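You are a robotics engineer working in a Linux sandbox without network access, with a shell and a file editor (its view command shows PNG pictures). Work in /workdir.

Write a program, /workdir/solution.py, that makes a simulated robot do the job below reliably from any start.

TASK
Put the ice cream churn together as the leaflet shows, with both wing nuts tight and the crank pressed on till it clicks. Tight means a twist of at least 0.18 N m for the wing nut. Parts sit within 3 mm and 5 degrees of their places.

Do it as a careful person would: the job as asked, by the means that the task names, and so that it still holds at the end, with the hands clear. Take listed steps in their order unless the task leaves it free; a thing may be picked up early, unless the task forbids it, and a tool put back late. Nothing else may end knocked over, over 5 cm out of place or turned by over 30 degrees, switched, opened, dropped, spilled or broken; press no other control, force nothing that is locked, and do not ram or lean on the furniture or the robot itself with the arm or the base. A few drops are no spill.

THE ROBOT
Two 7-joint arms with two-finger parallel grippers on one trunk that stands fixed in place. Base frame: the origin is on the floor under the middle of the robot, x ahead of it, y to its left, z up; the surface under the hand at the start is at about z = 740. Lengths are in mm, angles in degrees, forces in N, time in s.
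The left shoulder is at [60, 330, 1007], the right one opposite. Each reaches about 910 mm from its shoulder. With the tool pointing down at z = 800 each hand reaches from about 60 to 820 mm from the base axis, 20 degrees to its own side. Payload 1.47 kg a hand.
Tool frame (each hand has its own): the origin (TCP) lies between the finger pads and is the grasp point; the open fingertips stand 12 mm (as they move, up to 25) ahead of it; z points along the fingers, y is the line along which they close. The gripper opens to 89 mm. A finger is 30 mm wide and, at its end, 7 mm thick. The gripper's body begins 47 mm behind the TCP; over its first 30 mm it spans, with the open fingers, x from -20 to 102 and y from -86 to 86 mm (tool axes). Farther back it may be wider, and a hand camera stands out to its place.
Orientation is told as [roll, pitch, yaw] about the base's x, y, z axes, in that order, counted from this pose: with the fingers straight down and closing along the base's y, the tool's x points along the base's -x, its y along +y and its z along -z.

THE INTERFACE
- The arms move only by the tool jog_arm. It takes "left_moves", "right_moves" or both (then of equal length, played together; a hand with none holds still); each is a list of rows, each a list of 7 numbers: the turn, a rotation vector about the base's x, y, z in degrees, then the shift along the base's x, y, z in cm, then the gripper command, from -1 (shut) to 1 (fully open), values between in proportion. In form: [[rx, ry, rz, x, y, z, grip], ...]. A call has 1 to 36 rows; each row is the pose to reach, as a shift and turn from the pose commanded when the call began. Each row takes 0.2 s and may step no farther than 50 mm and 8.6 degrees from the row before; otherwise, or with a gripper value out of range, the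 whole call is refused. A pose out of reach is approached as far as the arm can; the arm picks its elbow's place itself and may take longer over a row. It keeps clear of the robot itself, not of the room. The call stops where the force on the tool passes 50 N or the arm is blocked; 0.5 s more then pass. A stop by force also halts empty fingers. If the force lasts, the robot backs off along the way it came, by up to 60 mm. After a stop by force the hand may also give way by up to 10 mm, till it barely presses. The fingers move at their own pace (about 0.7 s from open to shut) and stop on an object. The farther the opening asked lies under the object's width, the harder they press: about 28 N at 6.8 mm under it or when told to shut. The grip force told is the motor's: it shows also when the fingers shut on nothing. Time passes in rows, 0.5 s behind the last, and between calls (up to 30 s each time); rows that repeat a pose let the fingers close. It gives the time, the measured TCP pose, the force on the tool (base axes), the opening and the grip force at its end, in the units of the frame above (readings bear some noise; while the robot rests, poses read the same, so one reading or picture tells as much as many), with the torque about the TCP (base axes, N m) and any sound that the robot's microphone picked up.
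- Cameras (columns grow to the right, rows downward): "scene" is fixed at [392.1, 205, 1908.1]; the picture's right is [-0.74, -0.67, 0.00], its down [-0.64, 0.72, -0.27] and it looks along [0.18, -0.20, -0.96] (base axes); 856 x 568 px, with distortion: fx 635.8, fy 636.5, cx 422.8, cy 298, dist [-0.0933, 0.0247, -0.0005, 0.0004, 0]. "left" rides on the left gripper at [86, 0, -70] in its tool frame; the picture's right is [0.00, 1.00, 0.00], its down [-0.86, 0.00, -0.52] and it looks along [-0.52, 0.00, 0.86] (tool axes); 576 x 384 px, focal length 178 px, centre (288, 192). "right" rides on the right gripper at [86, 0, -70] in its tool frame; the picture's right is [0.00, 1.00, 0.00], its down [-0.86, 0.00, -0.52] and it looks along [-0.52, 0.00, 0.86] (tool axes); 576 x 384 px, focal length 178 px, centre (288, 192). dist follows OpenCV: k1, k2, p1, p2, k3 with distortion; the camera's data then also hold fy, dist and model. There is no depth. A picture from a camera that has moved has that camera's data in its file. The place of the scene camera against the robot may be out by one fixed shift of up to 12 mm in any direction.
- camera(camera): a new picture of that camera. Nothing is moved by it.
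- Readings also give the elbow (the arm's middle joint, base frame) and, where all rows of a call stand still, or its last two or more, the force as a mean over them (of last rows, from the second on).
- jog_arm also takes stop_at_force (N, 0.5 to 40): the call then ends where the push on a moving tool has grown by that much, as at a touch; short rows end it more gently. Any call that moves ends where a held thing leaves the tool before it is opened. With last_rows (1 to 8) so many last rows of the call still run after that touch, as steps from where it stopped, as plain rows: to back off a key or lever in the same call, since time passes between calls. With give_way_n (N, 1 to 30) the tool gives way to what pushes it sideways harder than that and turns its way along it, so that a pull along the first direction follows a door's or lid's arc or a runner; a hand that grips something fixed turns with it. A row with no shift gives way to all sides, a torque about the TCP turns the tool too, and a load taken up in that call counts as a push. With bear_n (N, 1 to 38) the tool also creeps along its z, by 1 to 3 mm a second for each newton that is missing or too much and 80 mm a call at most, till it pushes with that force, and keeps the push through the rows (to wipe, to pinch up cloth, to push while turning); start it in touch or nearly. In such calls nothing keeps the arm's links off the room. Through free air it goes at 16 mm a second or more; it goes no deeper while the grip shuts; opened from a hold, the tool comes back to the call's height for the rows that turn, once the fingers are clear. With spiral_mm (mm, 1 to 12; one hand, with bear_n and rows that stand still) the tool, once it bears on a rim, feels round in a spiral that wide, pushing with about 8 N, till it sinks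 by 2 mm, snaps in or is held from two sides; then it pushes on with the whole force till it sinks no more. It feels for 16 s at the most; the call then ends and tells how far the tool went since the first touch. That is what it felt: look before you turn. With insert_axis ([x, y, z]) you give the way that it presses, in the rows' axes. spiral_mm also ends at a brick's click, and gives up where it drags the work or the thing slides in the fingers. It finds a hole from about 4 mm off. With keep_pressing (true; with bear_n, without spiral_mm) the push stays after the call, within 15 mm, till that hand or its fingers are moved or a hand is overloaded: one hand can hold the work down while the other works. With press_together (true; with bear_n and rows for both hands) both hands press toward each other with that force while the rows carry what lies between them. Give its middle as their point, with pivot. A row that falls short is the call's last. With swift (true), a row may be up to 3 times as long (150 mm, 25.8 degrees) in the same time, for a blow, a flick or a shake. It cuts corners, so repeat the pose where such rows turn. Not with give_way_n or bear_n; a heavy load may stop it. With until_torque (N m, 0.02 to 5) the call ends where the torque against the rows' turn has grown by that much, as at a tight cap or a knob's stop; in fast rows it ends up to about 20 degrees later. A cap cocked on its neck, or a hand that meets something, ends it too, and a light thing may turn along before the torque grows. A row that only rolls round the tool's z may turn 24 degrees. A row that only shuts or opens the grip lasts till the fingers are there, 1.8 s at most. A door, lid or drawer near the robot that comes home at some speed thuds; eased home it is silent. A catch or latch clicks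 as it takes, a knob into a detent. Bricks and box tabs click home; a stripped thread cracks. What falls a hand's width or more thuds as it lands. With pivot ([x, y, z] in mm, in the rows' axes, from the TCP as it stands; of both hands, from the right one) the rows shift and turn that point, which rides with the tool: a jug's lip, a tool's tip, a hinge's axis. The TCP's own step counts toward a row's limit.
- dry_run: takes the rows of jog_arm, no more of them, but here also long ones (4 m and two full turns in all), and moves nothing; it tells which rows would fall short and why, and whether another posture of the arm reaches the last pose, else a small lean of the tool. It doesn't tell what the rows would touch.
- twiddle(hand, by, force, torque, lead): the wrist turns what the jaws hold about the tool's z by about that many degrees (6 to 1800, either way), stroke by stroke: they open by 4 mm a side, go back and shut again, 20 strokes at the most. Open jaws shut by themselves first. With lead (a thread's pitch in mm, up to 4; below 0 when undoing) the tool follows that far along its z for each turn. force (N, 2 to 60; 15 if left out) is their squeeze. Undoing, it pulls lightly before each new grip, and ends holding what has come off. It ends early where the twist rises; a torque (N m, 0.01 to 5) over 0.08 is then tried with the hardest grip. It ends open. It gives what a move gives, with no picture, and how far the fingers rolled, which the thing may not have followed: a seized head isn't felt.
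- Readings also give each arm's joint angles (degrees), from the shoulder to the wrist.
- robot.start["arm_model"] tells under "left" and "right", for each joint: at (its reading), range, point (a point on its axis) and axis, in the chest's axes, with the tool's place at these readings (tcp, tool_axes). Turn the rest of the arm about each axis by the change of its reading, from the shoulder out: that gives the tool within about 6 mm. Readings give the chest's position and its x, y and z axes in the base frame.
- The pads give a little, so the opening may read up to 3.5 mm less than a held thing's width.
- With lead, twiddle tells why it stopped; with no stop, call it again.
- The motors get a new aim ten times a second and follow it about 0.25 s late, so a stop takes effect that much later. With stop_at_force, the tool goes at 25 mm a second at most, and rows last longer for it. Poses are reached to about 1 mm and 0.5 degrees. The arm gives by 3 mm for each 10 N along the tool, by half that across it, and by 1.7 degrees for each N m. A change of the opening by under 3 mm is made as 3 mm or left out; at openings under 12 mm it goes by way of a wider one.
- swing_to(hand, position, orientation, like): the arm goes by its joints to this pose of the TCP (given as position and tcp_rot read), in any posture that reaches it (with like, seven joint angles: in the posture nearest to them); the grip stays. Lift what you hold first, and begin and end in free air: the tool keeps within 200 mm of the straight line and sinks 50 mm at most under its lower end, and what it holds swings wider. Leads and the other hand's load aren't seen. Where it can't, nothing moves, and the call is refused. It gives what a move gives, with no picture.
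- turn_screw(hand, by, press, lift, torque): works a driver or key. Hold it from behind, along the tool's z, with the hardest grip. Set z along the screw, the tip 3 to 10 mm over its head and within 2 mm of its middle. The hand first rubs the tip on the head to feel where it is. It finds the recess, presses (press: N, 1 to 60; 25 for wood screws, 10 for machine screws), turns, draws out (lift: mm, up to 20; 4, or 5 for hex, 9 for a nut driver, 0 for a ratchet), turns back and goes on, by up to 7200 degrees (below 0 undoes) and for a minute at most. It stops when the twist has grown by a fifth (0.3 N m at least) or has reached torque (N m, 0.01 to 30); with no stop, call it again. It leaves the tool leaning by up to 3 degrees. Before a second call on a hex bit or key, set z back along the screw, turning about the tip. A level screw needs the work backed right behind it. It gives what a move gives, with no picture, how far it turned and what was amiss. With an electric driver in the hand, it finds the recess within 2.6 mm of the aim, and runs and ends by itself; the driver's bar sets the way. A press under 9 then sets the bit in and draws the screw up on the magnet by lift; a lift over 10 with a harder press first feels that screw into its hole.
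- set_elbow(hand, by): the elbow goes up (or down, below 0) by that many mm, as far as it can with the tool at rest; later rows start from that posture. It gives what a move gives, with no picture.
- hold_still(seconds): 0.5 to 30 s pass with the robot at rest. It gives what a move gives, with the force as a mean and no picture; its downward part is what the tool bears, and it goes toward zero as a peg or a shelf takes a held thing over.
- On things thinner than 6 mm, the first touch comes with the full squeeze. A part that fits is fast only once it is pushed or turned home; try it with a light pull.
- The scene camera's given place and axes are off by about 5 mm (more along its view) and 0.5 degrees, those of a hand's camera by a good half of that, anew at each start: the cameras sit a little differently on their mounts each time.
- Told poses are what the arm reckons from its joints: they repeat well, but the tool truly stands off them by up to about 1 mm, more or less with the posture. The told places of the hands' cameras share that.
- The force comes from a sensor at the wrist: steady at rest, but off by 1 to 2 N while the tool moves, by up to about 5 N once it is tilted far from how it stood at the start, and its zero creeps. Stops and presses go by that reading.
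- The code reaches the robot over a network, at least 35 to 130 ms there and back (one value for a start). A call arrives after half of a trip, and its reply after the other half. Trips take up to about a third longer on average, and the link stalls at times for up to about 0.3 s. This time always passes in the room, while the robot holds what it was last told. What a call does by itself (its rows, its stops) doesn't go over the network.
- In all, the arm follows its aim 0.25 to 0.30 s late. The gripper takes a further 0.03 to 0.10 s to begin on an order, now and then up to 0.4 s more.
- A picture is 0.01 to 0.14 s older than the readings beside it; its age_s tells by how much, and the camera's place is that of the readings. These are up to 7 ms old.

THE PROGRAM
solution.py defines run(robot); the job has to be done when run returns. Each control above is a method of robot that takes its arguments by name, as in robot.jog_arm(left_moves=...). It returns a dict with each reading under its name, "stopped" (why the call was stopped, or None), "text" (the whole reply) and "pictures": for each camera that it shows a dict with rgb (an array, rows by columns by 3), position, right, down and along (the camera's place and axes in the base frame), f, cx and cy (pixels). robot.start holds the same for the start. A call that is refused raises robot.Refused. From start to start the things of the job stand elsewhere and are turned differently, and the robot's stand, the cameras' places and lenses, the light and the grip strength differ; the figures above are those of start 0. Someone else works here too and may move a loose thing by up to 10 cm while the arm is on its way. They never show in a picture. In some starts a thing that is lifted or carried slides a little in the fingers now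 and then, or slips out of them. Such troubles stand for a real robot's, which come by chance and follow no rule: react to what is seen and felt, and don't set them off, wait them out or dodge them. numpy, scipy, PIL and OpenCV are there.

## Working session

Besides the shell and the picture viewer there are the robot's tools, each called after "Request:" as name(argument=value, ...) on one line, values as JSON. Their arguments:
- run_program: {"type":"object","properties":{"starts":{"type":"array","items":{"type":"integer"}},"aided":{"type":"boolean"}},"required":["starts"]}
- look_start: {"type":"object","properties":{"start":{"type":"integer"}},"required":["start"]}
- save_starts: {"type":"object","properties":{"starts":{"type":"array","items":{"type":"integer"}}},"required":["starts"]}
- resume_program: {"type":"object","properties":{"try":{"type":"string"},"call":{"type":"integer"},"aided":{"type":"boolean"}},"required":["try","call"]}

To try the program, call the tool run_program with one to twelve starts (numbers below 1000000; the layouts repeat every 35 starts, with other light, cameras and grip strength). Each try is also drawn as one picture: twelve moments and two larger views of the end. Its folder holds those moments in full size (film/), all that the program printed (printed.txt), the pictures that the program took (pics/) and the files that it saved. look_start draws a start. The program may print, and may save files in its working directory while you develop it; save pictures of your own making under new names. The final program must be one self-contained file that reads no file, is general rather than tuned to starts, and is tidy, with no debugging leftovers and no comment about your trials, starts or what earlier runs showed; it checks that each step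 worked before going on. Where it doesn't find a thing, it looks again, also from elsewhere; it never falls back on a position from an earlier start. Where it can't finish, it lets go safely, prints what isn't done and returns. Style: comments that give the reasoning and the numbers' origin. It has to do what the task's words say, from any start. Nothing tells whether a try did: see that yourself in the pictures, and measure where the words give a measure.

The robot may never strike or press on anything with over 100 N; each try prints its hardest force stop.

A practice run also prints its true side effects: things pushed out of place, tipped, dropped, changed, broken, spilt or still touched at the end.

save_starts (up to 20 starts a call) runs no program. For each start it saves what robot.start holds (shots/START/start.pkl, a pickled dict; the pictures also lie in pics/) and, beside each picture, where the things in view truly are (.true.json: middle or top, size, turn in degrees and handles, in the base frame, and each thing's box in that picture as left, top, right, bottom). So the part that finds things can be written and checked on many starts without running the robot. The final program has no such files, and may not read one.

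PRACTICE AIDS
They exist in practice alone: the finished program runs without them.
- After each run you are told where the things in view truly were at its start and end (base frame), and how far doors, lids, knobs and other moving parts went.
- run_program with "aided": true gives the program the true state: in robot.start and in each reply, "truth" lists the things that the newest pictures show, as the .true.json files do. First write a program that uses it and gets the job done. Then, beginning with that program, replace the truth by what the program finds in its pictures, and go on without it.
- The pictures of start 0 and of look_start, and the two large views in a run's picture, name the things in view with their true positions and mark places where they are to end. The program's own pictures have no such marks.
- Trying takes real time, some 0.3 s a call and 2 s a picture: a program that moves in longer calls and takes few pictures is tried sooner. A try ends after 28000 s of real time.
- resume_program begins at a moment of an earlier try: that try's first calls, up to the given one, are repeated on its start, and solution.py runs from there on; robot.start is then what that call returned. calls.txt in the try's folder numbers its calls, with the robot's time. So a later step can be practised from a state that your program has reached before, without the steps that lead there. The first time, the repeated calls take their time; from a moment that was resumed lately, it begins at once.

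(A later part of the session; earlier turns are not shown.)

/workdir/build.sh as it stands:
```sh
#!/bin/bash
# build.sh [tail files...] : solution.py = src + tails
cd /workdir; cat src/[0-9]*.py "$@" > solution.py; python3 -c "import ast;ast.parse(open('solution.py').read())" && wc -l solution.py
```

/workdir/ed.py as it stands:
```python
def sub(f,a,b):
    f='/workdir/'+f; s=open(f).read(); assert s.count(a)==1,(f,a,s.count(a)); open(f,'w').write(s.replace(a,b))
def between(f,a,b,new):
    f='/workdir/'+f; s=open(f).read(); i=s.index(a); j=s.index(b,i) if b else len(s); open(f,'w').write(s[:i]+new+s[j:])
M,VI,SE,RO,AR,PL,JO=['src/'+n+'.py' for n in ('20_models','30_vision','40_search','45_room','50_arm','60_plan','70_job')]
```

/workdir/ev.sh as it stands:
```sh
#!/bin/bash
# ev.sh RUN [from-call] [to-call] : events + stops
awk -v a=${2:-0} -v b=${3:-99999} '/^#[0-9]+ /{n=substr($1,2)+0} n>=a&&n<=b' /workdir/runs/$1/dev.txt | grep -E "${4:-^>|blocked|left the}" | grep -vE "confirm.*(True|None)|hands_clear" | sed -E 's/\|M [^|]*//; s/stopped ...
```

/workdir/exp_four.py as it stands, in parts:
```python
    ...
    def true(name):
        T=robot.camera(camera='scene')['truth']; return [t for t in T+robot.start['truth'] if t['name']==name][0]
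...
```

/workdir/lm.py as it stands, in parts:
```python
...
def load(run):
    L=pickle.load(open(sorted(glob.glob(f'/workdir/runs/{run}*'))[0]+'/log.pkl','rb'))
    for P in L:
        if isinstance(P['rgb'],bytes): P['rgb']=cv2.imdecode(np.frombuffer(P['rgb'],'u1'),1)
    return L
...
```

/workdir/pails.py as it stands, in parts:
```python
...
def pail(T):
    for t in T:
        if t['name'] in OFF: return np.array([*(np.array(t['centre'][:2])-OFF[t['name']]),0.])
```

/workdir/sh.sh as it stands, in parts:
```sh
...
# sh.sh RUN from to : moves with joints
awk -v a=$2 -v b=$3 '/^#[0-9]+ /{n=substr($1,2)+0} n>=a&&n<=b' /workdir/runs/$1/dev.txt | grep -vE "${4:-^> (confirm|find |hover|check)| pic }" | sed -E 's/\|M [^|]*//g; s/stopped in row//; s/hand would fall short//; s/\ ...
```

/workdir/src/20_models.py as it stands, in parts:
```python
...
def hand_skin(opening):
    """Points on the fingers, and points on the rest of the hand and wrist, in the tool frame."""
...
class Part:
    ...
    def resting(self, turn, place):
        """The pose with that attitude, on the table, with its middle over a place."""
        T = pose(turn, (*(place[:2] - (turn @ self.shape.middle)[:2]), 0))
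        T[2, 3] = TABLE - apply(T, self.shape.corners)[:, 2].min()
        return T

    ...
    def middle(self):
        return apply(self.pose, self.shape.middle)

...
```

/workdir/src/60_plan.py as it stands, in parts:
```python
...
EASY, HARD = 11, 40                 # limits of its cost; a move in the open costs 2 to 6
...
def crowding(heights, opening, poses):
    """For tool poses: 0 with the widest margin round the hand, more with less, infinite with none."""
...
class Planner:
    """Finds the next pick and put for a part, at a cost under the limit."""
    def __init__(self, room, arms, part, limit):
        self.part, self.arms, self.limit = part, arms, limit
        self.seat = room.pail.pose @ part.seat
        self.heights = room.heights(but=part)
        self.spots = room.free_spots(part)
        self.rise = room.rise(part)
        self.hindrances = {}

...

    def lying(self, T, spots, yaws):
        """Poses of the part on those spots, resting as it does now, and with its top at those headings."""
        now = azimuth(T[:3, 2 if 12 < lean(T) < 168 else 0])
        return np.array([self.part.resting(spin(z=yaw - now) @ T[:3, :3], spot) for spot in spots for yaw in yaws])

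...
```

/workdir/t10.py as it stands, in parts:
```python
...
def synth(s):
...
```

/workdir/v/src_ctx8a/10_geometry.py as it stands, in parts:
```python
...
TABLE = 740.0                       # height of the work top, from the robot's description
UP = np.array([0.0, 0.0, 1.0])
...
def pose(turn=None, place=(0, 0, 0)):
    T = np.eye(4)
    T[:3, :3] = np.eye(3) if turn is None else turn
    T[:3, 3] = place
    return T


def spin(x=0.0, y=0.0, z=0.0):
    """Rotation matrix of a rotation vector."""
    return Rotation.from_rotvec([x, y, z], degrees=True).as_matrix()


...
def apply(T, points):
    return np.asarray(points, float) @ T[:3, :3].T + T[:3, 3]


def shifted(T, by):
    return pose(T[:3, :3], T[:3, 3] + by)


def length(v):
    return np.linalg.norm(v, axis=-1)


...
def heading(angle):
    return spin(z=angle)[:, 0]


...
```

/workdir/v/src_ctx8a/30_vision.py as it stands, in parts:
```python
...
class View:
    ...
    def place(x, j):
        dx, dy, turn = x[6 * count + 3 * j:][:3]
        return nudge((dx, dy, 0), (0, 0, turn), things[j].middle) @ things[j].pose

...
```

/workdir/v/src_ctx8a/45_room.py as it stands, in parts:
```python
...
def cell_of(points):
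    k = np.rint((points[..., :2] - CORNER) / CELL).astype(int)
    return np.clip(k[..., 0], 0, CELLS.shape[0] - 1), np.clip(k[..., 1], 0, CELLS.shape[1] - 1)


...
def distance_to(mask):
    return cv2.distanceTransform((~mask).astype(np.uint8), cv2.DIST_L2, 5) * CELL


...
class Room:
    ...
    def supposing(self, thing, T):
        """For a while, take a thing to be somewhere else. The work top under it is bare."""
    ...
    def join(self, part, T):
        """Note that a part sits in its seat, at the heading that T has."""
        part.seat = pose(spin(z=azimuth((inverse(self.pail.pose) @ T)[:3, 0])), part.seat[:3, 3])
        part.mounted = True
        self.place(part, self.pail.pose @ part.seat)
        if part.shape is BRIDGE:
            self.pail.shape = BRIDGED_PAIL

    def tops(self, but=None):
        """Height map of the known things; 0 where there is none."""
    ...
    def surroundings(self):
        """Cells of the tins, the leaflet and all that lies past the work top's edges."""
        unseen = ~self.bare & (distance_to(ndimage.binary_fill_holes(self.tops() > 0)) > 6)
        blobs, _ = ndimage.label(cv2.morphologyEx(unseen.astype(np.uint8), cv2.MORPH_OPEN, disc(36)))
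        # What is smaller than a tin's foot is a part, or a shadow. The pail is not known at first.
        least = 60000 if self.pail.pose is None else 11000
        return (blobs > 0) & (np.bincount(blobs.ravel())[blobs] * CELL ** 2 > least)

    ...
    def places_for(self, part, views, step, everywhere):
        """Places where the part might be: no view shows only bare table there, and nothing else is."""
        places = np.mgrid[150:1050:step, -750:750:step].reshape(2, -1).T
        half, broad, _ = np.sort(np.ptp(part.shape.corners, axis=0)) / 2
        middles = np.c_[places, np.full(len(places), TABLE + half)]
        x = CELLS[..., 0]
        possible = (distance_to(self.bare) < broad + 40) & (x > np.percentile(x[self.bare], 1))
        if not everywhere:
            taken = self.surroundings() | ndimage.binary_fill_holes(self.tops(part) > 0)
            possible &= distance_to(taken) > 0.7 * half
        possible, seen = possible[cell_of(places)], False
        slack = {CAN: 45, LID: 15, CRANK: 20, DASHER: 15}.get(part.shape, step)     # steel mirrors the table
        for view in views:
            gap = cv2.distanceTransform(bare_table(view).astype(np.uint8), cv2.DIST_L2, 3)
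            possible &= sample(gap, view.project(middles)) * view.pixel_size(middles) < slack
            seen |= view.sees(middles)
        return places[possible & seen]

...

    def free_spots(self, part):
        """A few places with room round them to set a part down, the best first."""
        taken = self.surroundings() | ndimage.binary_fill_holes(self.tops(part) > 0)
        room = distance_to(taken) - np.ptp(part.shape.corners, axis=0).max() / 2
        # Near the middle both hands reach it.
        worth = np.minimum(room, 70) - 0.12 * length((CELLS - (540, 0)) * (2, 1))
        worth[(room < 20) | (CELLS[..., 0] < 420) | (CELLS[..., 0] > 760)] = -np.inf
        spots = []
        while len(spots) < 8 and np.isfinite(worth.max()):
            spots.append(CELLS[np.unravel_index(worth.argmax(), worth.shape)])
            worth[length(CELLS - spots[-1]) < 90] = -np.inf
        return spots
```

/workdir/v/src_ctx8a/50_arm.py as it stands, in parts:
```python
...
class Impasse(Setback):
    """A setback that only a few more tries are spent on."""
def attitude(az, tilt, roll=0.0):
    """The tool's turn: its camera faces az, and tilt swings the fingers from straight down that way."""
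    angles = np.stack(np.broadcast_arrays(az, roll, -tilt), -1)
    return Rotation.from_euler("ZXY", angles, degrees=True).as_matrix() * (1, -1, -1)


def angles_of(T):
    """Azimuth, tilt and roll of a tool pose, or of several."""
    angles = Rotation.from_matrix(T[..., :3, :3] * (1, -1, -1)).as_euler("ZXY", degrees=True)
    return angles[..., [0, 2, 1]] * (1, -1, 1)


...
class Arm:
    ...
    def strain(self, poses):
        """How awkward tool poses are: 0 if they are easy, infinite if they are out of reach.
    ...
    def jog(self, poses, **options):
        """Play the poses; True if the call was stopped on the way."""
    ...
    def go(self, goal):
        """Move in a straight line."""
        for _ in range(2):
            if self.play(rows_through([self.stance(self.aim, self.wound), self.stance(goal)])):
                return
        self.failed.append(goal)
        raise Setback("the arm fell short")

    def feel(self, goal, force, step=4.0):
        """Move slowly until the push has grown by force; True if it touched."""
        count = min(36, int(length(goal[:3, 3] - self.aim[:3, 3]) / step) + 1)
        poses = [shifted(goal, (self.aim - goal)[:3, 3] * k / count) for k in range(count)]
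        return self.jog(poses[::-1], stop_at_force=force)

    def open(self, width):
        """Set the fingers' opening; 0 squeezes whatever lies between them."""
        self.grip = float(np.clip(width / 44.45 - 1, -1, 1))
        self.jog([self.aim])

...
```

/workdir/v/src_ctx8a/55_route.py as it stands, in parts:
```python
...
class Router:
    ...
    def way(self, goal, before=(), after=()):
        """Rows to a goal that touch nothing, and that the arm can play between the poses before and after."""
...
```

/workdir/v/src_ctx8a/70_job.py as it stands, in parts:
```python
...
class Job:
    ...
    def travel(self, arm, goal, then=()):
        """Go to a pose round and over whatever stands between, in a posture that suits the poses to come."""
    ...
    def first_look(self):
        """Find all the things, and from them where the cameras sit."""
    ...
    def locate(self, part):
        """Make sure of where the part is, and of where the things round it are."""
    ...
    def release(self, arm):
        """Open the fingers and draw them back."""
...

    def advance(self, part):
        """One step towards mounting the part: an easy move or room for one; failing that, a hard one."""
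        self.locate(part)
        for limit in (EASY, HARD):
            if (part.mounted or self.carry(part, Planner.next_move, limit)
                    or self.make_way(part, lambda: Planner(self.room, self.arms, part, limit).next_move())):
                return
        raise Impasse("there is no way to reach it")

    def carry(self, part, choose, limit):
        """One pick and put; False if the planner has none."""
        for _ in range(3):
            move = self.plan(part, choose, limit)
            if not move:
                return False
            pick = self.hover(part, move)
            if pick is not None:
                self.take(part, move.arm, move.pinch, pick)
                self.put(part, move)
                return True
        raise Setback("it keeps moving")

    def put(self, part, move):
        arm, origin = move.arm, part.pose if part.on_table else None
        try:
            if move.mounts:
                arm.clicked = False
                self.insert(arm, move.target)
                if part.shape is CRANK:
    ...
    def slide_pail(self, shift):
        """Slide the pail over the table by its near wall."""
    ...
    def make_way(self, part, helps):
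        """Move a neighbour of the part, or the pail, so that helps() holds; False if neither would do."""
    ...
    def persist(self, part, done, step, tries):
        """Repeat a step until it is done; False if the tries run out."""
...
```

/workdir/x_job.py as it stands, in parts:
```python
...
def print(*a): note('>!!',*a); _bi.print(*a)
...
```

```bash
cd /workdir; export OMP_NUM_THREADS=1; cp -r src v/src_ctx9a; PYTHONPATH=. python3 - <<'E'
from ed import *
sub(PL,'''    def lying(self, T, spots, yaws):
''','''    def stroke(self):
        """A drag of the shut fingertips over the part: the arm, and its poses at both ends; or None."""
        top = np.array([*self.part.middle[:2], apply(self.part.pose, self.part.shape.corners)[:, 2].max()])
        shift = max((45 * heading(az) for az in range(90, 271, 15)), key=lambda way: self.space[cell_of(top + way)])
        leans = [(tilt, 0) for tilt in (0, 15, 30, 45)] + [(0, roll) for roll in (20, -20, 35, -35, 45, -45)]
        strokes = []
        for az, (tilt, roll) in itertools.product(range(0, 360, 15), leans):
            tips = hand_skin(0)[0] @ attitude(az, tilt, roll).T
            start = pose(attitude(az, tilt, roll), top - tips[tips[:, 2] < tips[:, 2].min() + 1].mean(0))
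            ends = np.array([start, shifted(start, shift)])
            cost = crowding(self.heights, 0, ends).sum() + (tilt + abs(roll)) / 30
            strokes += [(cost + arm.strain(ends).sum(), arm, *ends) for arm in self.arms]
        cost, *stroke = min(strokes, key=lambda stroke: stroke[0])
        return stroke if cost < self.limit else None

    def lying(self, T, spots, yaws):
''')
sub(PL,'''        self.spots = room.free_spots(part)
''','''        self.space, self.spots = room.space(part), room.free_spots(part)
''')
sub(RO,'''    def free_spots(self, part):
        """A few places with room round them to set a part down, the best first."""
        taken = self.surroundings() | ndimage.binary_fill_holes(self.tops(part) > 0)
        room = distance_to(taken) - np.ptp(part.shape.corners, axis=0).max() / 2
''','''    def space(self, but):
        """For each cell, the distance to the nearest thing."""
        return distance_to(self.surroundings() | ndimage.binary_fill_holes(self.tops(but) > 0))

    def free_spots(self, part):
        """A few places with room round them to set a part down, the best first."""
        room = self.space(part) - np.ptp(part.shape.corners, axis=0).max() / 2
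''')
sub(RO,'''            taken = self.surroundings() | ndimage.binary_fill_holes(self.tops(part) > 0)
            possible &= distance_to(taken) > 0.7 * half
''','''            possible &= self.space(part) > 0.7 * half
''')
sub(JO,'''                return
        raise Impasse("there is no way to reach it")
''','''                return
        self.drag(part)

    def drag(self, part):
        """Where no pinch can be reached, press on the part and draw it into the open."""
        stroke = part.on_table and Planner(self.room, self.arms, part, HARD).stroke()
        if not stroke:
            raise Impasse("there is no way to reach it")
        arm, start, end = stroke
        arm.open(0)
        self.travel(arm, shifted(start, 30 * UP), [start, end])
        if arm.feel(shifted(start, (TABLE + 3 - apply(start, hand_skin(0)[0])[:, 2].min()) * UP), 3, step=1):
            arm.jog([shifted(arm.aim, -1.5 * UP)] * 2)                          # about 5 N
        part.handled, part.pose = True, shifted(part.pose, (end - start)[:3, 3])
        arm.feel(shifted(arm.aim, (end - start)[:3, 3]), 15)
        self.release(arm)
''')
E
./build.sh devtail.py x_job.py; cat > t31.py <<'E'
from t16 import *
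for a in sys.argv[1:]:
    s,k,ri,x,y,yaw=map(int,a.split(','))
    room,arms=synth(s); p=room.parts[k]
    for q in room.parts[:k]: room.join(q,room.pail.pose@q.seat)
    room.bare|=distance_to(ndimage.binary_fill_holes(room.tops()>0))<=6
    room.place(p,p.resting(spin(z=yaw)@p.rests[ri],np.array([x,y]))); t0=time.time()
    st=Planner(room,arms,p,HARD).stroke()
    print(a,st and (st[0].side,st[1][:3,3].round(),angles_of(st[1]).round(),(st[2]-st[1])[:3,3].round()),round(time.time()-t0,1))
E
timeout 200 python3 t31.py 29,5,4,809,-155,-54 0,5,3,859,-352,30 29,5,0,812,-100,0 29,5,0,815,-100,90 29,6,0,790,-100,90 29,2,0,780,-100,0; head -30 lib.py
```

```text
2236 solution.py
29,5,4,809,-155,-54 ('right', array([ 806., -160.,  790.]), array([60., 45.,  0.]), array([-43., -12.,   0.])) 0.2
0,5,3,859,-352,30 ('right', array([ 852., -352.,  781.]), array([-90.,  -0.,  35.]), array([-45.,   0.,   0.])) 0.2
29,5,0,812,-100,0 None 0.2
29,5,0,815,-100,90 None 0.2
29,6,0,790,-100,90 ('right', array([790., -99., 792.]), array([75., 30.,  0.]), array([-39., -23.,   0.])) 0.2
29,2,0,780,-100,0 None 0.2
# dev: load the source pieces into one namespace
import glob,warnings; warnings.simplefilter('ignore')
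for f in sorted(glob.glob('/workdir/src/[0-9]*.py')): exec(compile(open(f).read(),f,'exec'))
np.set_printoptions(precision=2,suppress=True,linewidth=200)
from lm import load,tile
def views_of(L):
    V=[View(P,np.array(P['read'][P['cam']+'_position']),P['read'][P['cam']+'_opening']) if P['cam']!='scene' else None for P in L]
    return V
def draw(v,items,crop=None,sc=2,covers=()):
    im=cv2.resize((255*(v.rgb/255.)**.7).astype('u1'),None,fx=sc,fy=sc,interpolation=cv2.INTER_CUBIC)
    for S,T in items:
        X,_=outline_in(v,S,T,covers)
        if len(X):
            for u in (v.project(apply(T,X))+.5)*sc-.5: cv2.circle(im,tuple(int(round(a)) for a in u),0 if sc<3 else 1,(0,255,0),-1)
    if isinstance(crop,int):
        c=np.clip(v.project(apply(items[0][1],items[0][0].middle)),crop,v.size-crop); crop=(*(c-crop),*(c+crop))
    return im if crop is None else im[int(crop[1]*sc):int(crop[3]*sc),int(crop[0]*sc):int(crop[2]*sc)]
SHAPES={'cream can':CAN,'dasher':DASHER,'can lid':LID,'gear bridge':BRIDGE,'wing nut':NUT,'crank':CRANK,'ice cream pail':PAIL}
def true_pose(t):
    S=SHAPES[t['name']]; R=spin(z=t['yaw'])@spin(x=90 if t['tilt']>80 else 0)
    return pose(R,np.array(t['centre'])-R@S.middle)
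def survey_of(run,n=3):
    L=load(run); V=views_of(L)
    for h in ('left','right'):
        ix=[i for i,P in enumerate(L) if P['cam']==h][:n]
        calibrate([[V[i] for i in ix]],[],(14,10,6,4,2,1.5)); M=V[ix[0]].mount
        for v,P in zip(V,L):
            if P['cam']==h: v.set_mount(M)
        c=table_colour([V[i] for i in ix])
        for v,P in zip(V,L):
```

```bash
cd /workdir; export OMP_NUM_THREADS=1; python3 - <<'E'
import json,glob
for f in glob.glob('shots/29/**/*.true.json',recursive=True):
    U=json.load(open(f)); U=U if isinstance(U,list) else U.get('things',U)
    for t in U:
        if 'leaf' in t['name'] or 'pail' in t['name']: print({k:v for k,v in t.items()})
E
ls runs/030_start204 runs/030_start204/film; cat lm.py; grep -n "pic" runs/030_start204/dev.txt | tail -12
```

```text
{'name': 'ice cream pail', 'centre': [605.0, -100.0, 816.0], 'size': [224.0, 164.0, 152.0], 'yaw': -90.0, 'tilt': 0, 'foot_top_z': [740.0, 891.0], 'box': [350, 190, 459, 303]}
{'name': 'ice cream pail', 'centre': [605.0, -100.0, 816.0], 'size': [224.0, 164.0, 152.0], 'yaw': -90.0, 'tilt': 0, 'foot_top_z': [740.0, 891.0], 'box': [279, 185, 400, 273]}
{'name': 'ice cream pail', 'centre': [605.0, -100.0, 816.0], 'size': [224.0, 164.0, 152.0], 'yaw': -90.0, 'tilt': 0, 'foot_top_z': [740.0, 891.0], 'box': [0, 179, 24, 223]}
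runs/030_start204:
calls.txt
dev.txt
film
film.png
log.pkl
pics
printed.txt
solution.py

runs/030_start204/film:
00_0s.png
01_23s.png
02_70s.png
03_100s.png
04_127s.png
05_162s.png
06_204s.png
07_262s.png
08_327s.png
09_435s.png
10_543s.png
11_643s.png
import pickle,sys,glob,cv2,numpy as np
def load(run):
    L=pickle.load(open(sorted(glob.glob(f'/workdir/runs/{run}*'))[0]+'/log.pkl','rb'))
    for P in L:
        if isinstance(P['rgb'],bytes): P['rgb']=cv2.imdecode(np.frombuffer(P['rgb'],'u1'),1)
    return L
def tile(ims,cols,out='/workdir/v/m.png'):
    H=max(i.shape[0] for i in ims);W=max(i.shape[1] for i in ims)
    ims=[np.pad(i,((0,H-i.shape[0]),(0,W-i.shape[1]),(0,0))) for i in ims]
    while len(ims)%cols: ims.append(np.zeros_like(ims[0]))
    cv2.imwrite(out,np.vstack([np.hstack(ims[i:i+cols]) for i in range(0,len(ims),cols)])[...,::-1])
if __name__=='__main__':
    L=load(sys.argv[1]); cols=int(sys.argv[2]); sc=float(sys.argv[3]); c=None if sys.argv[4]=='-' else list(map(int,sys.argv[4].split(',')))
    ims=[]
    for n in sys.argv[5:]:
        im=L[int(n)]['rgb']
        if c: im=im[c[1]:c[3],c[0]:c[2]]
        im=cv2.resize(np.ascontiguousarray(im),None,fx=sc,fy=sc,interpolation=cv2.INTER_CUBIC if sc>1 else cv2.INTER_AREA)
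        cv2.putText(im,n,(3,14),0,0.5,(255,255,0),1); ims.append(im)
    tile(ims,cols)
345:#280 pic 43 right 
353:#286 pic 44 right 
370:#300 pic 45 right 
372:#303 pic 46 right 
377:#306 pic 47 right 
379:#309 pic 48 right 
394:#316 pic 49 right 
396:#319 pic 50 right 
411:#326 pic 51 right 
413:#329 pic 52 right 
428:#336 pic 53 right 
430:#339 pic 54 right 
```

```bash
cd /workdir; python3 lm.py 030_start204 2 1 - 53 54
```

```text
(no output)
```

View /workdir/v/m.png

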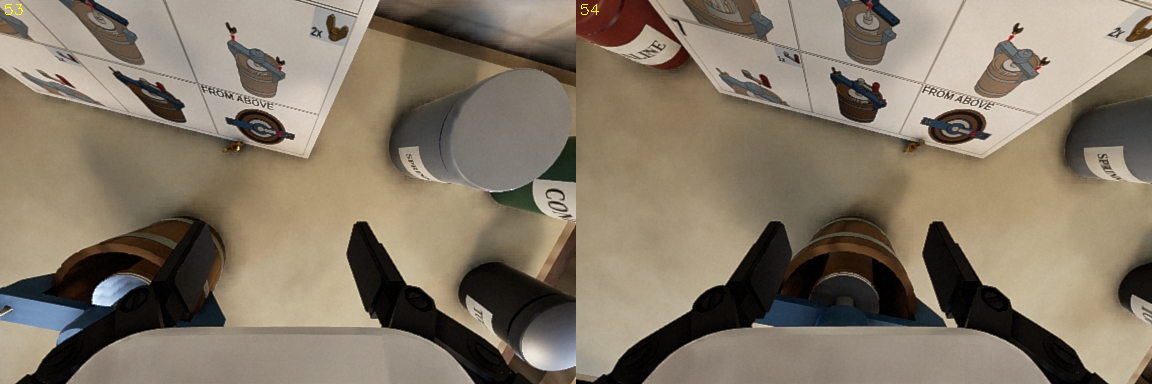

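```bash
cd /workdir; export OMP_NUM_THREADS=1; PYTHONPATH=. python3 - <<'E'
from ed import *
sub(PL,'''            ends = np.array([start, shifted(start, shift)])
            cost = crowding(self.heights, 0, ends).sum() + (tilt + abs(roll)) / 30
''','''            ends = np.array([start, shifted(start, shift)])
            # The maps err on the safe side by about 10 mm, which here has to be given up.
            cost = crowding(self.heights, 0, np.array([shifted(start, shift / 4), ends[1]])).sum()
            cost += (tilt + abs(roll)) / 30
''')
E
./build.sh devtail.py x_job.py; timeout 200 python3 t31.py 29,5,4,809,-155,-54 0,5,3,859,-352,30 29,5,0,812,-100,0 29,5,0,815,-100,90 29,6,0,790,-100,90 29,2,0,780,-100,0 9,4,0,912,-50,0 9,4,0,912,-150,0 9,4,0,912,100,0; cat x_drop.py; sed -n 295,318p runs/030_start204/calls.txt | cut -c1-150; cat layouts.txt | cut -c1-60 | head -40
```

```text
2238 solution.py
29,5,4,809,-155,-54 ('right', array([ 809., -154.,  790.]), array([60., 30.,  0.]), array([-43., -12.,   0.])) 0.2
0,5,3,859,-352,30 ('right', array([ 853., -348.,  781.]), array([ 60.,  -0., -35.]), array([-45.,   0.,   0.])) 0.2
29,5,0,812,-100,0 None 0.2
29,5,0,815,-100,90 None 0.2
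29,6,0,790,-100,90 ('right', array([790., -99., 792.]), array([75., 30.,  0.]), array([-39., -23.,   0.])) 0.2
29,2,0,780,-100,0 None 0.2
9,4,0,912,-50,0 None 0.2
9,4,0,912,-150,0 None 0.2
9,4,0,912,100,0 None 0.2
# dev: let go of parts over the churn once each, to practise the recovery
_rg=[None]; _dropped=set(); _ins=Job.insert
def _insert(s,arm,target):
    part=arm.part
    if _rg[0] is None: _rg[0]=np.random.default_rng(int(abs(sum(s.robot.start['left_position']))*10)+_SALT)
    rg=_rg[0]
    if part.name not in _dropped:
        _dropped.add(part.name)
        if rg.random()<_PROB.get(part.name,0):
            away=unit((arm.aim[:3,3]-target[:3,3])*(1,1,0)); r=rg.uniform(5,110)
            if part.shape is NUT: away=unit((target[:3,3]-s.room.pail.pose[:3,3])*(1,1,0))@spin(z=rg.uniform(-70,70)); r=rg.uniform(2,40)
            s.travel(arm,shifted(target@inverse(arm.hold),(s.room.rise(part)+rg.uniform(5,25))*UP+r*away))
            note('> DROP',part.name,_f(r*away,0))
            arm.part=None; part.pose,part.seen=arm.pose@arm.hold,False
            arm.open(min(arm.opening+25,89)); raise Setback('DROP')
    return _ins(s,arm,target)
Job.insert=_insert
_SALT=0; _PROB={'can':.5,'dasher':.6,'lid':.6,'bridge':.6,'crank':.7,'left wing nut':.6}
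295 534.5 s jog_arm
296 534.8 s dry_run
297 539.0 s jog_arm
298 539.2 s dry_run
299 543.0 s jog_arm
300 543.1 s camera
301 543.3 s dry_run
302 545.3 s jog_arm
303 545.5 s camera
304 549.8 s dry_run
305 552.1 s jog_arm
306 552.3 s camera
307 552.5 s dry_run
308 554.5 s jog_arm
309 554.6 s camera
310 566.1 s jog_arm
311 567.4 s jog_arm
312 567.6 s dry_run
313 571.8 s jog_arm
314 572.0 s dry_run
315 576.0 s jog_arm
316 576.1 s camera
317 576.3 s dry_run
318 578.3 s jog_arm
0 [446.2, 672.6, 1006.3] [575.1, -332.8, 1030.0] [0.0, -0.1,
     can lid [579.0, 209.0, 752.0] [82.0, 82.0, 25.0] 76.0 0
     crank [689.0, -212.0, 752.0] [86.0, 24.0, 44.0] 106.0 8
     cream can [753.0, 233.0, 792.0] [72.0, 72.0, 105.0] -37
     dasher [591.0, 313.0, 809.0] [62.0, 62.0, 138.0] 73.0 0
     gear bridge [478.0, -16.0, 761.0] [224.0, 54.0, 42.0] 6
     ice cream pail [655.0, 0.0, 816.0] [224.0, 164.0, 152.0
     wing nut [680.0, -325.0, 747.0] [34.0, 14.0, 22.0] -80.
     wing nut [826.0, -259.0, 747.0] [34.0, 14.0, 22.0] 85.0
1 [456.0, 79.4, 1030.8] [378.3, -266.3, 1123.5] [0.2, -0.1, 
     can lid [482.0, -165.0, 752.0] [82.0, 82.0, 25.0] 3.0 0
     crank [592.0, -262.0, 752.0] [86.0, 24.0, 44.0] -18.0 8
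     cream can [736.0, 109.0, 792.0] [72.0, 72.0, 105.0] 33.
     dasher [505.0, 118.0, 809.0] [62.0, 62.0, 138.0] 49.0 0
     gear bridge [692.0, -387.0, 761.0] [224.0, 54.0, 42.0] 
     ice cream pail [655.0, -100.0, 816.0] [224.0, 164.0, 15
     wing nut [461.0, -1.0, 747.0] [34.0, 14.0, 22.0] -6.0 9
     wing nut [612.0, -428.0, 747.0] [34.0, 14.0, 22.0] -23.
2 [438.4, 148.2, 1039.3] [333.3, -622.7, 1057.6] [-0.0, 0.1,
     can lid [633.0, 253.0, 752.0] [82.0, 82.0, 25.0] 144.0 
     crank [757.0, -362.0, 752.0] [86.0, 24.0, 44.0] -91.0 8
     cream can [559.0, 86.0, 792.0] [72.0, 72.0, 105.0] 49.0
     dasher [380.0, 177.0, 809.0] [62.0, 62.0, 138.0] 44.0 0
     gear bridge [605.0, -358.0, 761.0] [224.0, 54.0, 42.0] 
     ice cream pail [605.0, -100.0, 816.0] [224.0, 164.0, 15
     wing nut [435.0, -72.0, 747.0] [34.0, 14.0, 22.0] -66.0
     wing nut [764.0, -28.0, 747.0] [34.0, 14.0, 22.0] 41.0 
3 [381.3, 88.9, 1100.7] [328.3, -213.1, 1136.9] [0.1, -0.0, 
     can lid [613.0, 159.0, 752.0] [82.0, 82.0, 25.0] 155.0 
     crank [670.0, -277.0, 752.0] [86.0, 24.0, 44.0] 27.0 88
     cream can [505.0, -25.0, 792.0] [72.0, 72.0, 105.0] 39.
     dasher [760.0, 277.0, 809.0] [62.0, 62.0, 138.0] 164.0 
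     gear bridge [734.0, -447.0, 761.0] [224.0, 54.0, 42.0] 
     wing nut [464.0, -238.0, 747.0] [34.0, 14.0, 22.0] 44.0
     wing nut [468.0, -172.0, 747.0] [34.0, 14.0, 22.0] -164
4 [463.1, 653.0, 1047.9] [391.9, -246.1, 1114.1] [-0.1, -0.3
     can lid [492.0, 208.0, 752.0] [82.0, 82.0, 25.0] 128.0 
     crank [491.0, -359.0, 752.0] [86.0, 24.0, 44.0] -132.0 
     cream can [711.0, 125.0, 792.0] [72.0, 72.0, 105.0] -10
     dasher [706.0, 283.0, 809.0] [62.0, 62.0, 138.0] 108.0 
```

```bash
cd /workdir; export OMP_NUM_THREADS=1; cat > t31.py <<'E'
from t16 import *
for a in sys.argv[1:]:
    s,k,ri,x,y,yaw=map(int,a.split(','))
    room,arms=synth(s); p=room.parts[k]
    for q in room.parts[:k]: room.join(q,room.pail.pose@q.seat)
    room.bare|=distance_to(ndimage.binary_fill_holes(room.tops()>0))<=6
    room.place(p,p.resting(spin(z=yaw)@p.rests[ri],np.array([x,y]))); t0=time.time()
    print(a,room.pail.pose[:2,3], 'foot', np.nonzero(room.surroundings()[200:,cell_of(p.middle)[1]])[0][0]*3+600)
    for sh in ((0,0,0),(-40,0,0),(-80,0,0),(-120,0,0),(-40,112,0),(-40,-112,0)):
        with room.supposing(room.pail,shifted(room.pail.pose,sh)):
            st=Planner(room,arms,p,HARD).stroke()
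        if st: print('   ',sh,st and (st[0].side,st[1][:3,3].round(),angles_of(st[1]).round(),(st[2]-st[1])[:3,3].round())); break
E
timeout 200 python3 t31.py 29,5,0,812,-100,0 29,5,0,812,-100,90 29,5,0,808,-100,90 29,5,0,803,-100,90 29,2,0,780,-100,0 9,4,0,912,-50,0 9,4,0,905,-50,90 9,4,0,905,-150,90 9,4,0,905,100,90 0,4,0,855,0,90 0,4,0,855,-100,90
```

```text
29,5,0,812,-100,0 [ 605. -100.] foot 837
    (-40, 0, 0) ('right', array([ 807., -105.,  778.]), array([-45.,  -0.,  35.]), array([-45.,   0.,   0.]))
29,5,0,812,-100,90 [ 605. -100.] foot 828
    (-40, 0, 0) ('right', array([813., -99., 782.]), array([45., 30.,  0.]), array([-45.,   0.,   0.]))
29,5,0,808,-100,90 [ 605. -100.] foot 825
    (-40, 0, 0) ('right', array([808., -99., 782.]), array([60., 30.,  0.]), array([-45.,   0.,   0.]))
29,5,0,803,-100,90 [ 605. -100.] foot 822
    (-40, 0, 0) ('right', array([803., -99., 782.]), array([60., 30.,  0.]), array([-43.,  12.,   0.]))
29,2,0,780,-100,0 [ 605. -100.] foot 831
    (-40, 0, 0) ('right', array([788., -98., 792.]), array([15., 15.,  0.]), array([-39.,  22.,   0.]))
9,4,0,912,-50,0 [705. -50.] foot 939
9,4,0,905,-50,90 [705. -50.] foot 921
9,4,0,905,-150,90 [705. -50.] foot 921
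    (0, 0, 0) ('right', array([ 895., -156.,  776.]), array([-60.,  -0.,  45.]), array([-43.,  12.,   0.]))
9,4,0,905,100,90 [705. -50.] foot 921
0,4,0,855,0,90 [655.   0.] foot 873
    (-120, 0, 0) ('left', array([847.,   8., 776.]), array([ 45.,  -0., -45.]), array([-45.,   0.,   0.]))
0,4,0,855,-100,90 [655.   0.] foot 873
    (0, 0, 0) ('right', array([ 851., -104.,  781.]), array([45., 45.,  0.]), array([-45.,   0.,   0.]))
```

```bash
cd /workdir; export OMP_NUM_THREADS=1; PYTHONPATH=. python3 - <<'E'
from ed import *
between(JO,'''    def advance(self, part):''','''    def carry(self, part, choose, limit):''','''    def advance(self, part):
        """One step towards mounting the part: an easy move, a hard one or a drag, or else room for it."""
        self.locate(part)
        for make, choose, limit in ((self.carry, Planner.next_move, EASY), (self.carry, Planner.next_move, HARD),
                                    (self.drag, Planner.stroke, HARD)):
            if (part.mounted or make(part, choose, limit)
                    or self.make_way(part, lambda: choose(Planner(self.room, self.arms, part, limit)))):
                return
        raise Impasse("there is no way to reach it")

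    def drag(self, part, choose, limit):
        """Press on a part that no pinch can reach, and draw it into the open; False if the planner has no way."""
        stroke = choose(Planner(self.room, self.arms, part, limit))
        if not stroke:
            return False
        arm, start, end = stroke
        shift, gap = (end - start)[:3, 3], apply(start, hand_skin(0)[0])[:, 2].min() - TABLE
        arm.open(0)
        self.travel(arm, shifted(start, 25 * UP), [start, end])
        arm.go(shifted(start, 6 * UP))
        if arm.feel(shifted(start, (4 - gap) * UP), 3, step=1):
            arm.jog([shifted(arm.aim, -1.5 * UP)] * 2)                          # about 5 N
        part.handled, part.pose = True, shifted(part.pose, shift)
        arm.feel(shifted(arm.aim, shift), 15)
        arm.go(shifted(arm.aim, 45 * UP))
        return True

''')
sub(PL,"leans = [(tilt, 0) for tilt in (0, 15, 30, 45)] + [(0, roll) for roll in (20, -20, 35, -35, 45, -45)]",
"leans = [lean for angle in (0, 15, 30, 45, 55) for lean in ((angle, 0), (0, angle), (0, -angle))]")
sub(PL,"return stroke if cost < self.limit else None","return stroke if cost < self.limit and self.part.on_table else None")
E
grep -n "def advance" -A 32 src/70_job.py | head -50; sed -i 's/leans = \[lean for angle in (0, 15, 30, 45, 55) for lean in/leans = [pair for angle in (0, 15, 30, 45, 55) for pair in/' src/60_plan.py; grep -n "def stroke" -A 18 src/60_plan.py; timeout 200 python3 t31.py 9,4,0,905,-50,90 9,4,0,905,100,90 0,4,0,855,0,90
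cat > x_drag.py <<'E'
# dev: take over with the first five parts on
def _assemble(s):
    room=s.room; s.first_look()
    for p in room.parts[:5]:
        room.join(p,room.pail.pose@p.seat); p.handled=True
    room.parts[4].fast=True; n=room.parts[5]
    n.handled=True
    if not n.seen or n.middle[0]<780: n.pose=n.resting(np.eye(3),np.array([800,-150])); n.seen=False
    for part in room.parts:
        if not s.persist(part, lambda part: part.done, s.work_on, 20): break
    s.persist(room.pail, lambda _: length(s.drawn) < 44, lambda _: s.slide_pail(-s.drawn), 3)
Job.assemble=_assemble
E
echo "_wrap(Job,'drag',None,lambda s,r,b,*a:str(r))" >> x_job.py;  ./build.sh devtail.py x_job.py x_drag.py
```

```text
370:    def advance(self, part):
371-        """One step towards mounting the part: an easy move, a hard one or a drag, or else room for it."""
372-        self.locate(part)
373-        for make, choose, limit in ((self.carry, Planner.next_move, EASY), (self.carry, Planner.next_move, HARD),
374-                                    (self.drag, Planner.stroke, HARD)):
375-            if (part.mounted or make(part, choose, limit)
376-                    or self.make_way(part, lambda: choose(Planner(self.room, self.arms, part, limit)))):
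377-                return
378-        raise Impasse("there is no way to reach it")
379-
380-    def drag(self, part, choose, limit):
381-        """Press on a part that no pinch can reach, and draw it into the open; False if the planner has no way."""
382-        stroke = choose(Planner(self.room, self.arms, part, limit))
383-        if not stroke:
384-            return False
385-        arm, start, end = stroke
386-        shift, gap = (end - start)[:3, 3], apply(start, hand_skin(0)[0])[:, 2].min() - TABLE
387-        arm.open(0)
388-        self.travel(arm, shifted(start, 25 * UP), [start, end])
389-        arm.go(shifted(start, 6 * UP))
390-        if arm.feel(shifted(start, (4 - gap) * UP), 3, step=1):
391-            arm.jog([shifted(arm.aim, -1.5 * UP)] * 2)                          # about 5 N
392-        part.handled, part.pose = True, shifted(part.pose, shift)
393-        arm.feel(shifted(arm.aim, shift), 15)
394-        arm.go(shifted(arm.aim, 45 * UP))
395-        return True
396-
397-    def carry(self, part, choose, limit):
398-        """One pick and put; False if the planner has none."""
399-        for _ in range(3):
400-            move = self.plan(part, choose, limit)
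401-            if not move:
402-                return False
116:    def stroke(self):
117-        """A drag of the shut fingertips over the part: the arm, and its poses at both ends; or None."""
118-        top = np.array([*self.part.middle[:2], apply(self.part.pose, self.part.shape.corners)[:, 2].max()])
119-        shift = max((45 * heading(az) for az in range(90, 271, 15)), key=lambda way: self.space[cell_of(top + way)])
120-        leans = [pair for angle in (0, 15, 30, 45, 55) for pair in ((angle, 0), (0, angle), (0, -angle))]
121-        strokes = []
122-        for az, (tilt, roll) in itertools.product(range(0, 360, 15), leans):
123-            tips = hand_skin(0)[0] @ attitude(az, tilt, roll).T
124-            start = pose(attitude(az, tilt, roll), top - tips[tips[:, 2] < tips[:, 2].min() + 1].mean(0))
125-            ends = np.array([start, shifted(start, shift)])
126-            # The maps err on the safe side by about 10 mm, which here has to be given up.
127-            cost = crowding(self.heights, 0, np.array([shifted(start, shift / 4), ends[1]])).sum()
128-            cost += (tilt + abs(roll)) / 30
129-            strokes += [(cost + arm.strain(ends).sum(), arm, *ends) for arm in self.arms]
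130-        cost, *stroke = min(strokes, key=lambda stroke: stroke[0])
131-        return stroke if cost < self.limit and self.part.on_table else None
132-
133-    def lying(self, T, spots, yaws):
134-        """Poses of the part on those spots, resting as it does now, and with its top at those headings."""
9,4,0,905,-50,90 [705. -50.] foot 921
9,4,0,905,100,90 [705. -50.] foot 921
    (0, 0, 0) ('left', array([896., 105., 780.]), array([-30.,  55.,   0.]), array([-43.,  12.,   0.]))
0,4,0,855,0,90 [655.   0.] foot 873
    (-120, 0, 0) ('left', array([847.,   8., 776.]), array([ 45.,  -0., -45.]), array([-45.,   0.,   0.]))
2255 solution.py
```

Request:
resume_program(try="030_start204", call=313, aided=true)

```text
start 204: the program ran to its end; ended at 1439 s after 427 calls; force stops 0; side effects: none; picture: runs/031_start204/film.png
truly, at the start (base frame, mm): cream can middle [676.0, 77.0, 792.0], turned 27.0 degrees; dasher middle [676.0, 196.0, 809.0], turned -77.0 degrees; can lid middle [475.0, 169.0, 752.0], turned -5.0 degrees; gear bridge middle [726.0, -397.0, 761.0], turned 96.0 degrees; wing nut middle [734.0, -177.0, 747.0], turned -131.0 degrees; wing nut middle [500.0, -259.0, 747.0], turned 133.0 degrees; crank middle [419.0, -151.0, 752.0], turned 147.0 degrees; wafer tin middle [665.0, 460.0, 800.0], turned -62.0 degrees; ice cream pail middle [605.0, -100.0, 816.0], turned -90.0 degrees
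truly, at the end (base frame, mm): cream can middle [569.0, -101.0, 804.0], turned -3.0 degrees; can lid middle [570.0, -101.0, 861.0], turned -12.0 degrees; gear bridge middle [568.0, -102.0, 898.0], turned 90.0 degrees; wing nut middle [568.0, -4.0, 896.0], turned 145.0 degrees; wing nut middle [568.0, -198.0, 896.0], turned 84.0 degrees; crank middle [570.0, -133.0, 929.0], turned -88.0 degrees; wafer tin middle [665.0, 460.0, 800.0], turned -62.0 degrees
left wing nut: the left wing nut is not to be seen
The churn is put together.
```

```bash
cd /workdir; W=170 ./ev.sh 031_start204 0 2000 'plan|drag|make_way|slide|!!|advance|look_for|find Lnut' | head -60; grep -n "drag True" runs/031_start204/dev.txt
```

```text
> advance ===== Lnut #16
> look_for ===== Lnut #16
> plan Lnut L11 NONE 
> make_way False [3s]
> plan Lnut L40 NONE 
> make_way False [3s]
> drag True 
> advance ===== Lnut #36
> look_for ===== Lnut #42
>!! Lnut: the left wing nut is not to be seen
> advance ===== Lnut #106
> look_for ===== Lnut #106
> look_for ===== Lnut #124
> plan Lnut L11 NONE [5s]
> slide_pail -40.0 0.0 0.0
> make_way True [10s]
> advance ===== Lnut #163
> look_for ===== Lnut #163
> plan Lnut L11 r M c3.4 az72 t-0 r0>az0 t90 px-0 d6.3 w34 
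> plan Lnut L11 r lean90@526,90 c5.5 az73 t25 r0>az13 t48 px-10 d2.2 w34 
> advance ===== Lnut #233
> plan Lnut L11 r M c3.5 az13 t-0 r0>az-15 t90 px0 d6.4 w34 [3s]
> plan Lnut L11 l M c6.4 az13 t-0 r0>az-73 t90 px-0 d6.4 w34 
> advance ===== crank #360
> plan crank L11 r lean0@485,58 c5.9 az57 t-25 r0>az57 t65 px3 d7.0 w24 
> advance ===== crank #386
> plan crank L11 r M c4.9 az-2 t-0 r0>az122 t-0 px-0 d7.0 w24 [5s]
>!! The churn is put together.
51:> drag True 
```

```bash
cd /workdir; sed -n 38,200p runs/031_start204/dev.txt | grep -v "^#[0-9]* dry" | sed -e 's/|M [^|]*//' -e 's/|J [^|]*|/|/' | awk 'NR<18 || /^>/ || /pic/' | cut -c1-150 | head -90
```

```text
> confirm left wing nut True max0.54 last0.54 d 0.7 -1.0 -0.0 err -2.4 -0.2 0.1 t0 y-54 
> find left wing nut False max0.55 last0.29 w(12,)  [2s]
> plan left wing nut L11 NONE 
> make_way False [3s]
> plan left wing nut L40 NONE 
> make_way False [3s]
#29 637 r 1 |p 720.2 -92.3 940.7|a 13.3 20.1 -0.2|F -0.2 0.2 -0.3|o 0.0|  
#31 640 r 7 |p 808.1 -154.1 816.1|a 45.0 29.9 -0.3|F -1.0 0.1 -0.1|o 0.0|  
#32 642 r 2 |p 808.0 -155.1 796.5|a 45.0 29.9 -0.3|F -0.5 0.1 -0.1|o 0.0|  
#33 648 r 25 {'stop_at_force': 3}|p 808.4 -154.6 778.0|a 45.1 29.8 -0.3|F -0.6 0.1 0.5|o 0.0| stopped in row 23 (right hand): FORCE;  
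#34 648 r 2 |p 808.5 -154.6 778.0|a 45.0 29.9 -0.3|F -1.1 -0.2 1.9|o 0.0|  
#35 652 r 12 {'stop_at_force': 15}|p 764.5 -166.0 777.3|a 45.1 29.9 -0.3|F 0.1 0.5 0.7|o 0.0|  
#36 653 r 3 |p 764.8 -166.3 821.7|a 45.1 29.9 -0.3|F -0.8 0.1 -0.4|o 0.0|  
> drag True 
> advance ===== left wing nut #36
#38 655 r 7 |p 712.9 -261.1 940.8|a 13.2 20.2 0.3|F -0.8 0.2 -0.4|o 0.0|  
#39 pic 10 right 
#42 pic 11 right 
> confirm pail True max0.66 last0.66 d -0.1 -0.6 -0.3 err 0.6 -0.6 -0.3 t0 y-90 
> confirm left wing nut False max0.12 last0.12 d 0.0 0.0 0.0 err 91.1 -61.9 -161.9 t10 y-86 
> look_for ===== left wing nut #42
#45 pic 12 right 
#48 pic 13 right 
> confirm pail True max0.69 last0.69 d -0.0 -0.0 0.2 err 0.6 -0.6 -0.2 t0 y-90 
> find left wing nut False max0.00 last0.00 w(250,)  [2s]
#51 pic 14 right 
#54 pic 15 right 
> confirm pail True max0.80 last0.80 d -0.1 -0.1 0.1 err 0.5 -0.7 -0.1 t0 y-90 
> find left wing nut False max0.00 last0.00 w(250,)  [4s]
> find_off_table left wing nut False n10  
#59 pic 16 left 
#62 pic 17 left 
#65 pic 18 left 
#70 pic 19 right 
#73 pic 20 right 
#76 pic 21 right 
> find left wing nut False max0.14 last0.00 w()  [8s]
> find left wing nut False max0.31 last0.30 w()  [26s]
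#81 pic 22 left 
#84 pic 23 left 
#87 pic 24 left 
#90 pic 25 left 
#95 pic 26 right 
#98 pic 27 right 
#101 pic 28 right 
#104 pic 29 right 
> find left wing nut False max0.11 last0.11 w()  [16s]
> find left wing nut False max0.25 last0.12 w()  [67s]
>!! left wing nut: the left wing nut is not to be seen
> hands_clear 
> advance ===== left wing nut #106
> look_for ===== left wing nut #106
#109 pic 30 right 
#112 pic 31 right 
> confirm pail True max0.74 last0.74 d -0.0 0.3 0.2 err 0.5 -0.5 0.1 t0 y-90 
> find_off_table left wing nut False n9  
> find left wing nut False max0.04 last0.00 w(250,)  [3s]
#115 pic 32 right 
#118 pic 33 right 
> confirm pail True max0.71 last0.71 d -0.2 -0.3 -0.5 err 0.3 -0.8 -0.4 t0 y-90 
> find_off_table left wing nut False n9  
> find left wing nut False max0.00 last0.00 w(250,)  [4s]
> find_off_table left wing nut True n10 (674.1 -135.4 858.5) yaw40 lean72.7 0.44 0.37 0.43 0.42 err 69.2 74.2 -34.2 t0 y84 
#121 pic 34 right 
#124 pic 35 right 
> confirm pail True max0.71 last0.71 d 0.4 0.8 1.0 err 0.8 0.0 0.6 t0 y-90 
> find_off_table left wing nut False n1  
> confirm left wing nut False max-1.00 last-1.00 d 0.0 0.0 0.0 err 69.2 74.2 -34.2 t0 y84 
> confirm crank None max-1.00 last-1.00 d 0.0 0.0 0.0 err -2.0 2.0 0.1 t88 y147 
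> look_for ===== left wing nut #124
#127 pic 36 right 
#130 pic 37 right 
> confirm pail True max0.75 last0.75 d -0.3 0.5 -0.3 err 0.5 0.5 0.4 t0 y-90 
> find_off_table left wing nut False n9  
> find left wing nut False max0.00 last0.00 w(250,)  [3s]
#133 pic 38 right 
#136 pic 39 right 
> confirm pail True max0.78 last0.78 d -0.4 -0.7 0.2 err 0.0 -0.2 0.6 t0 y-90 
> find_off_table left wing nut False n9  
> find left wing nut False max0.00 last0.00 w(250,)  [4s]
> find_off_table left wing nut True n10 (679.6 -120.2 856.7) yaw-59 lean80.2 0.26 0.54 0.38 0.35 err 69.1 68.8 -37.4 t0 y84 
#139 pic 40 right 
#142 pic 41 right 
> confirm pail True max0.72 last0.72 d 0.7 0.3 -0.0 err 0.7 0.1 0.6 t0 y-90 
> find_off_table left wing nut True n1 (679.8 -120.6 857.7) yaw-54 lean80.4 0.26 0.44 err 69.4 68.3 -36.4 t0 y84 
> confirm left wing nut True max-1.00 last-1.00 d 0.2 -0.5 1.0 err 69.4 68.3 -36.4 t0 y84 
> confirm crank None max-1.00 last-1.00 d 0.0 0.0 0.0 err -2.0 2.0 0.1 t88 y147 
> plan left wing nut L11 NONE [5s]
> slide_pail -40.0 0.0 0.0
#145 pic 42 right 
```

```bash
cd /workdir; python3 lm.py 031_start204 2 1 - 10 11 14 15; sed -n 200,300p runs/031_start204/dev.txt | grep "^>" | cut -c1-150 | head -20
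```

```text
> find_off_table left wing nut False n9  
> find left wing nut False max0.00 last0.00 w(250,)  [5s]
> find_off_table left wing nut False n10  
> find left wing nut True max0.52 last0.36 w() (398.9 -103.5 746.9) yaw162 lean90.0 err -1.7 2.1 0.9 t113 y-19 [10s]
> confirm pail None max-1.00 last-1.00 d 0.0 0.0 0.0 err -0.1 -1.1 0.9 t0 y-90 
> confirm left wing nut True max0.59 last0.59 d -0.3 -1.5 -0.0 err -1.9 0.6 0.9 t113 y-19 
> confirm crank True max0.71 last0.71 d -0.2 -1.3 -0.1 err -1.7 0.5 -0.1 t88 y148 
> find left wing nut False max0.60 last0.29 w(12,)  [3s]
> plan left wing nut L11 r M c3.4 az72 t-0 r0>az0 t90 px-0 d6.3 w34 
> confirm left wing nut True max0.76 last0.76 d 2.4 0.0 3.6 err 0.0 -0.2 0.2 t113 y-19 
> hover False roll-0 (401.1 -105.0 750.5) yaw163 lean113.0 
> plan left wing nut L11 r lean90@526,90 c5.5 az73 t25 r0>az13 t48 px-10 d2.2 w34 
> confirm left wing nut True max0.79 last0.79 d -0.5 0.4 0.0 err -0.1 0.1 0.2 t113 y-19 
> hover True roll-0 (400.6 -104.6 750.5) yaw161 lean113.0 
> check_hold left wing nut pinch moved -1.4 -0.2 1.2 turn 0.4 -1.3 -0.3 agree 0.78 err -0.4 2.0 -1.0 t90 y-76 
> advance ===== left wing nut #233
> confirm pail True max0.59 last0.59 d -0.8 1.0 -1.0 err -0.8 -0.1 -0.1 t0 y-90 
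> confirm left wing nut True max0.60 last0.59 d -0.0 0.2 0.6 err -0.0 -0.0 -0.0 t90 y-76 
> confirm crank True max0.64 last0.64 d 0.8 -0.4 -0.1 err -0.3 0.3 -0.2 t88 y148 
> find left wing nut False max0.59 last0.22 w(12,)  [3s]
```

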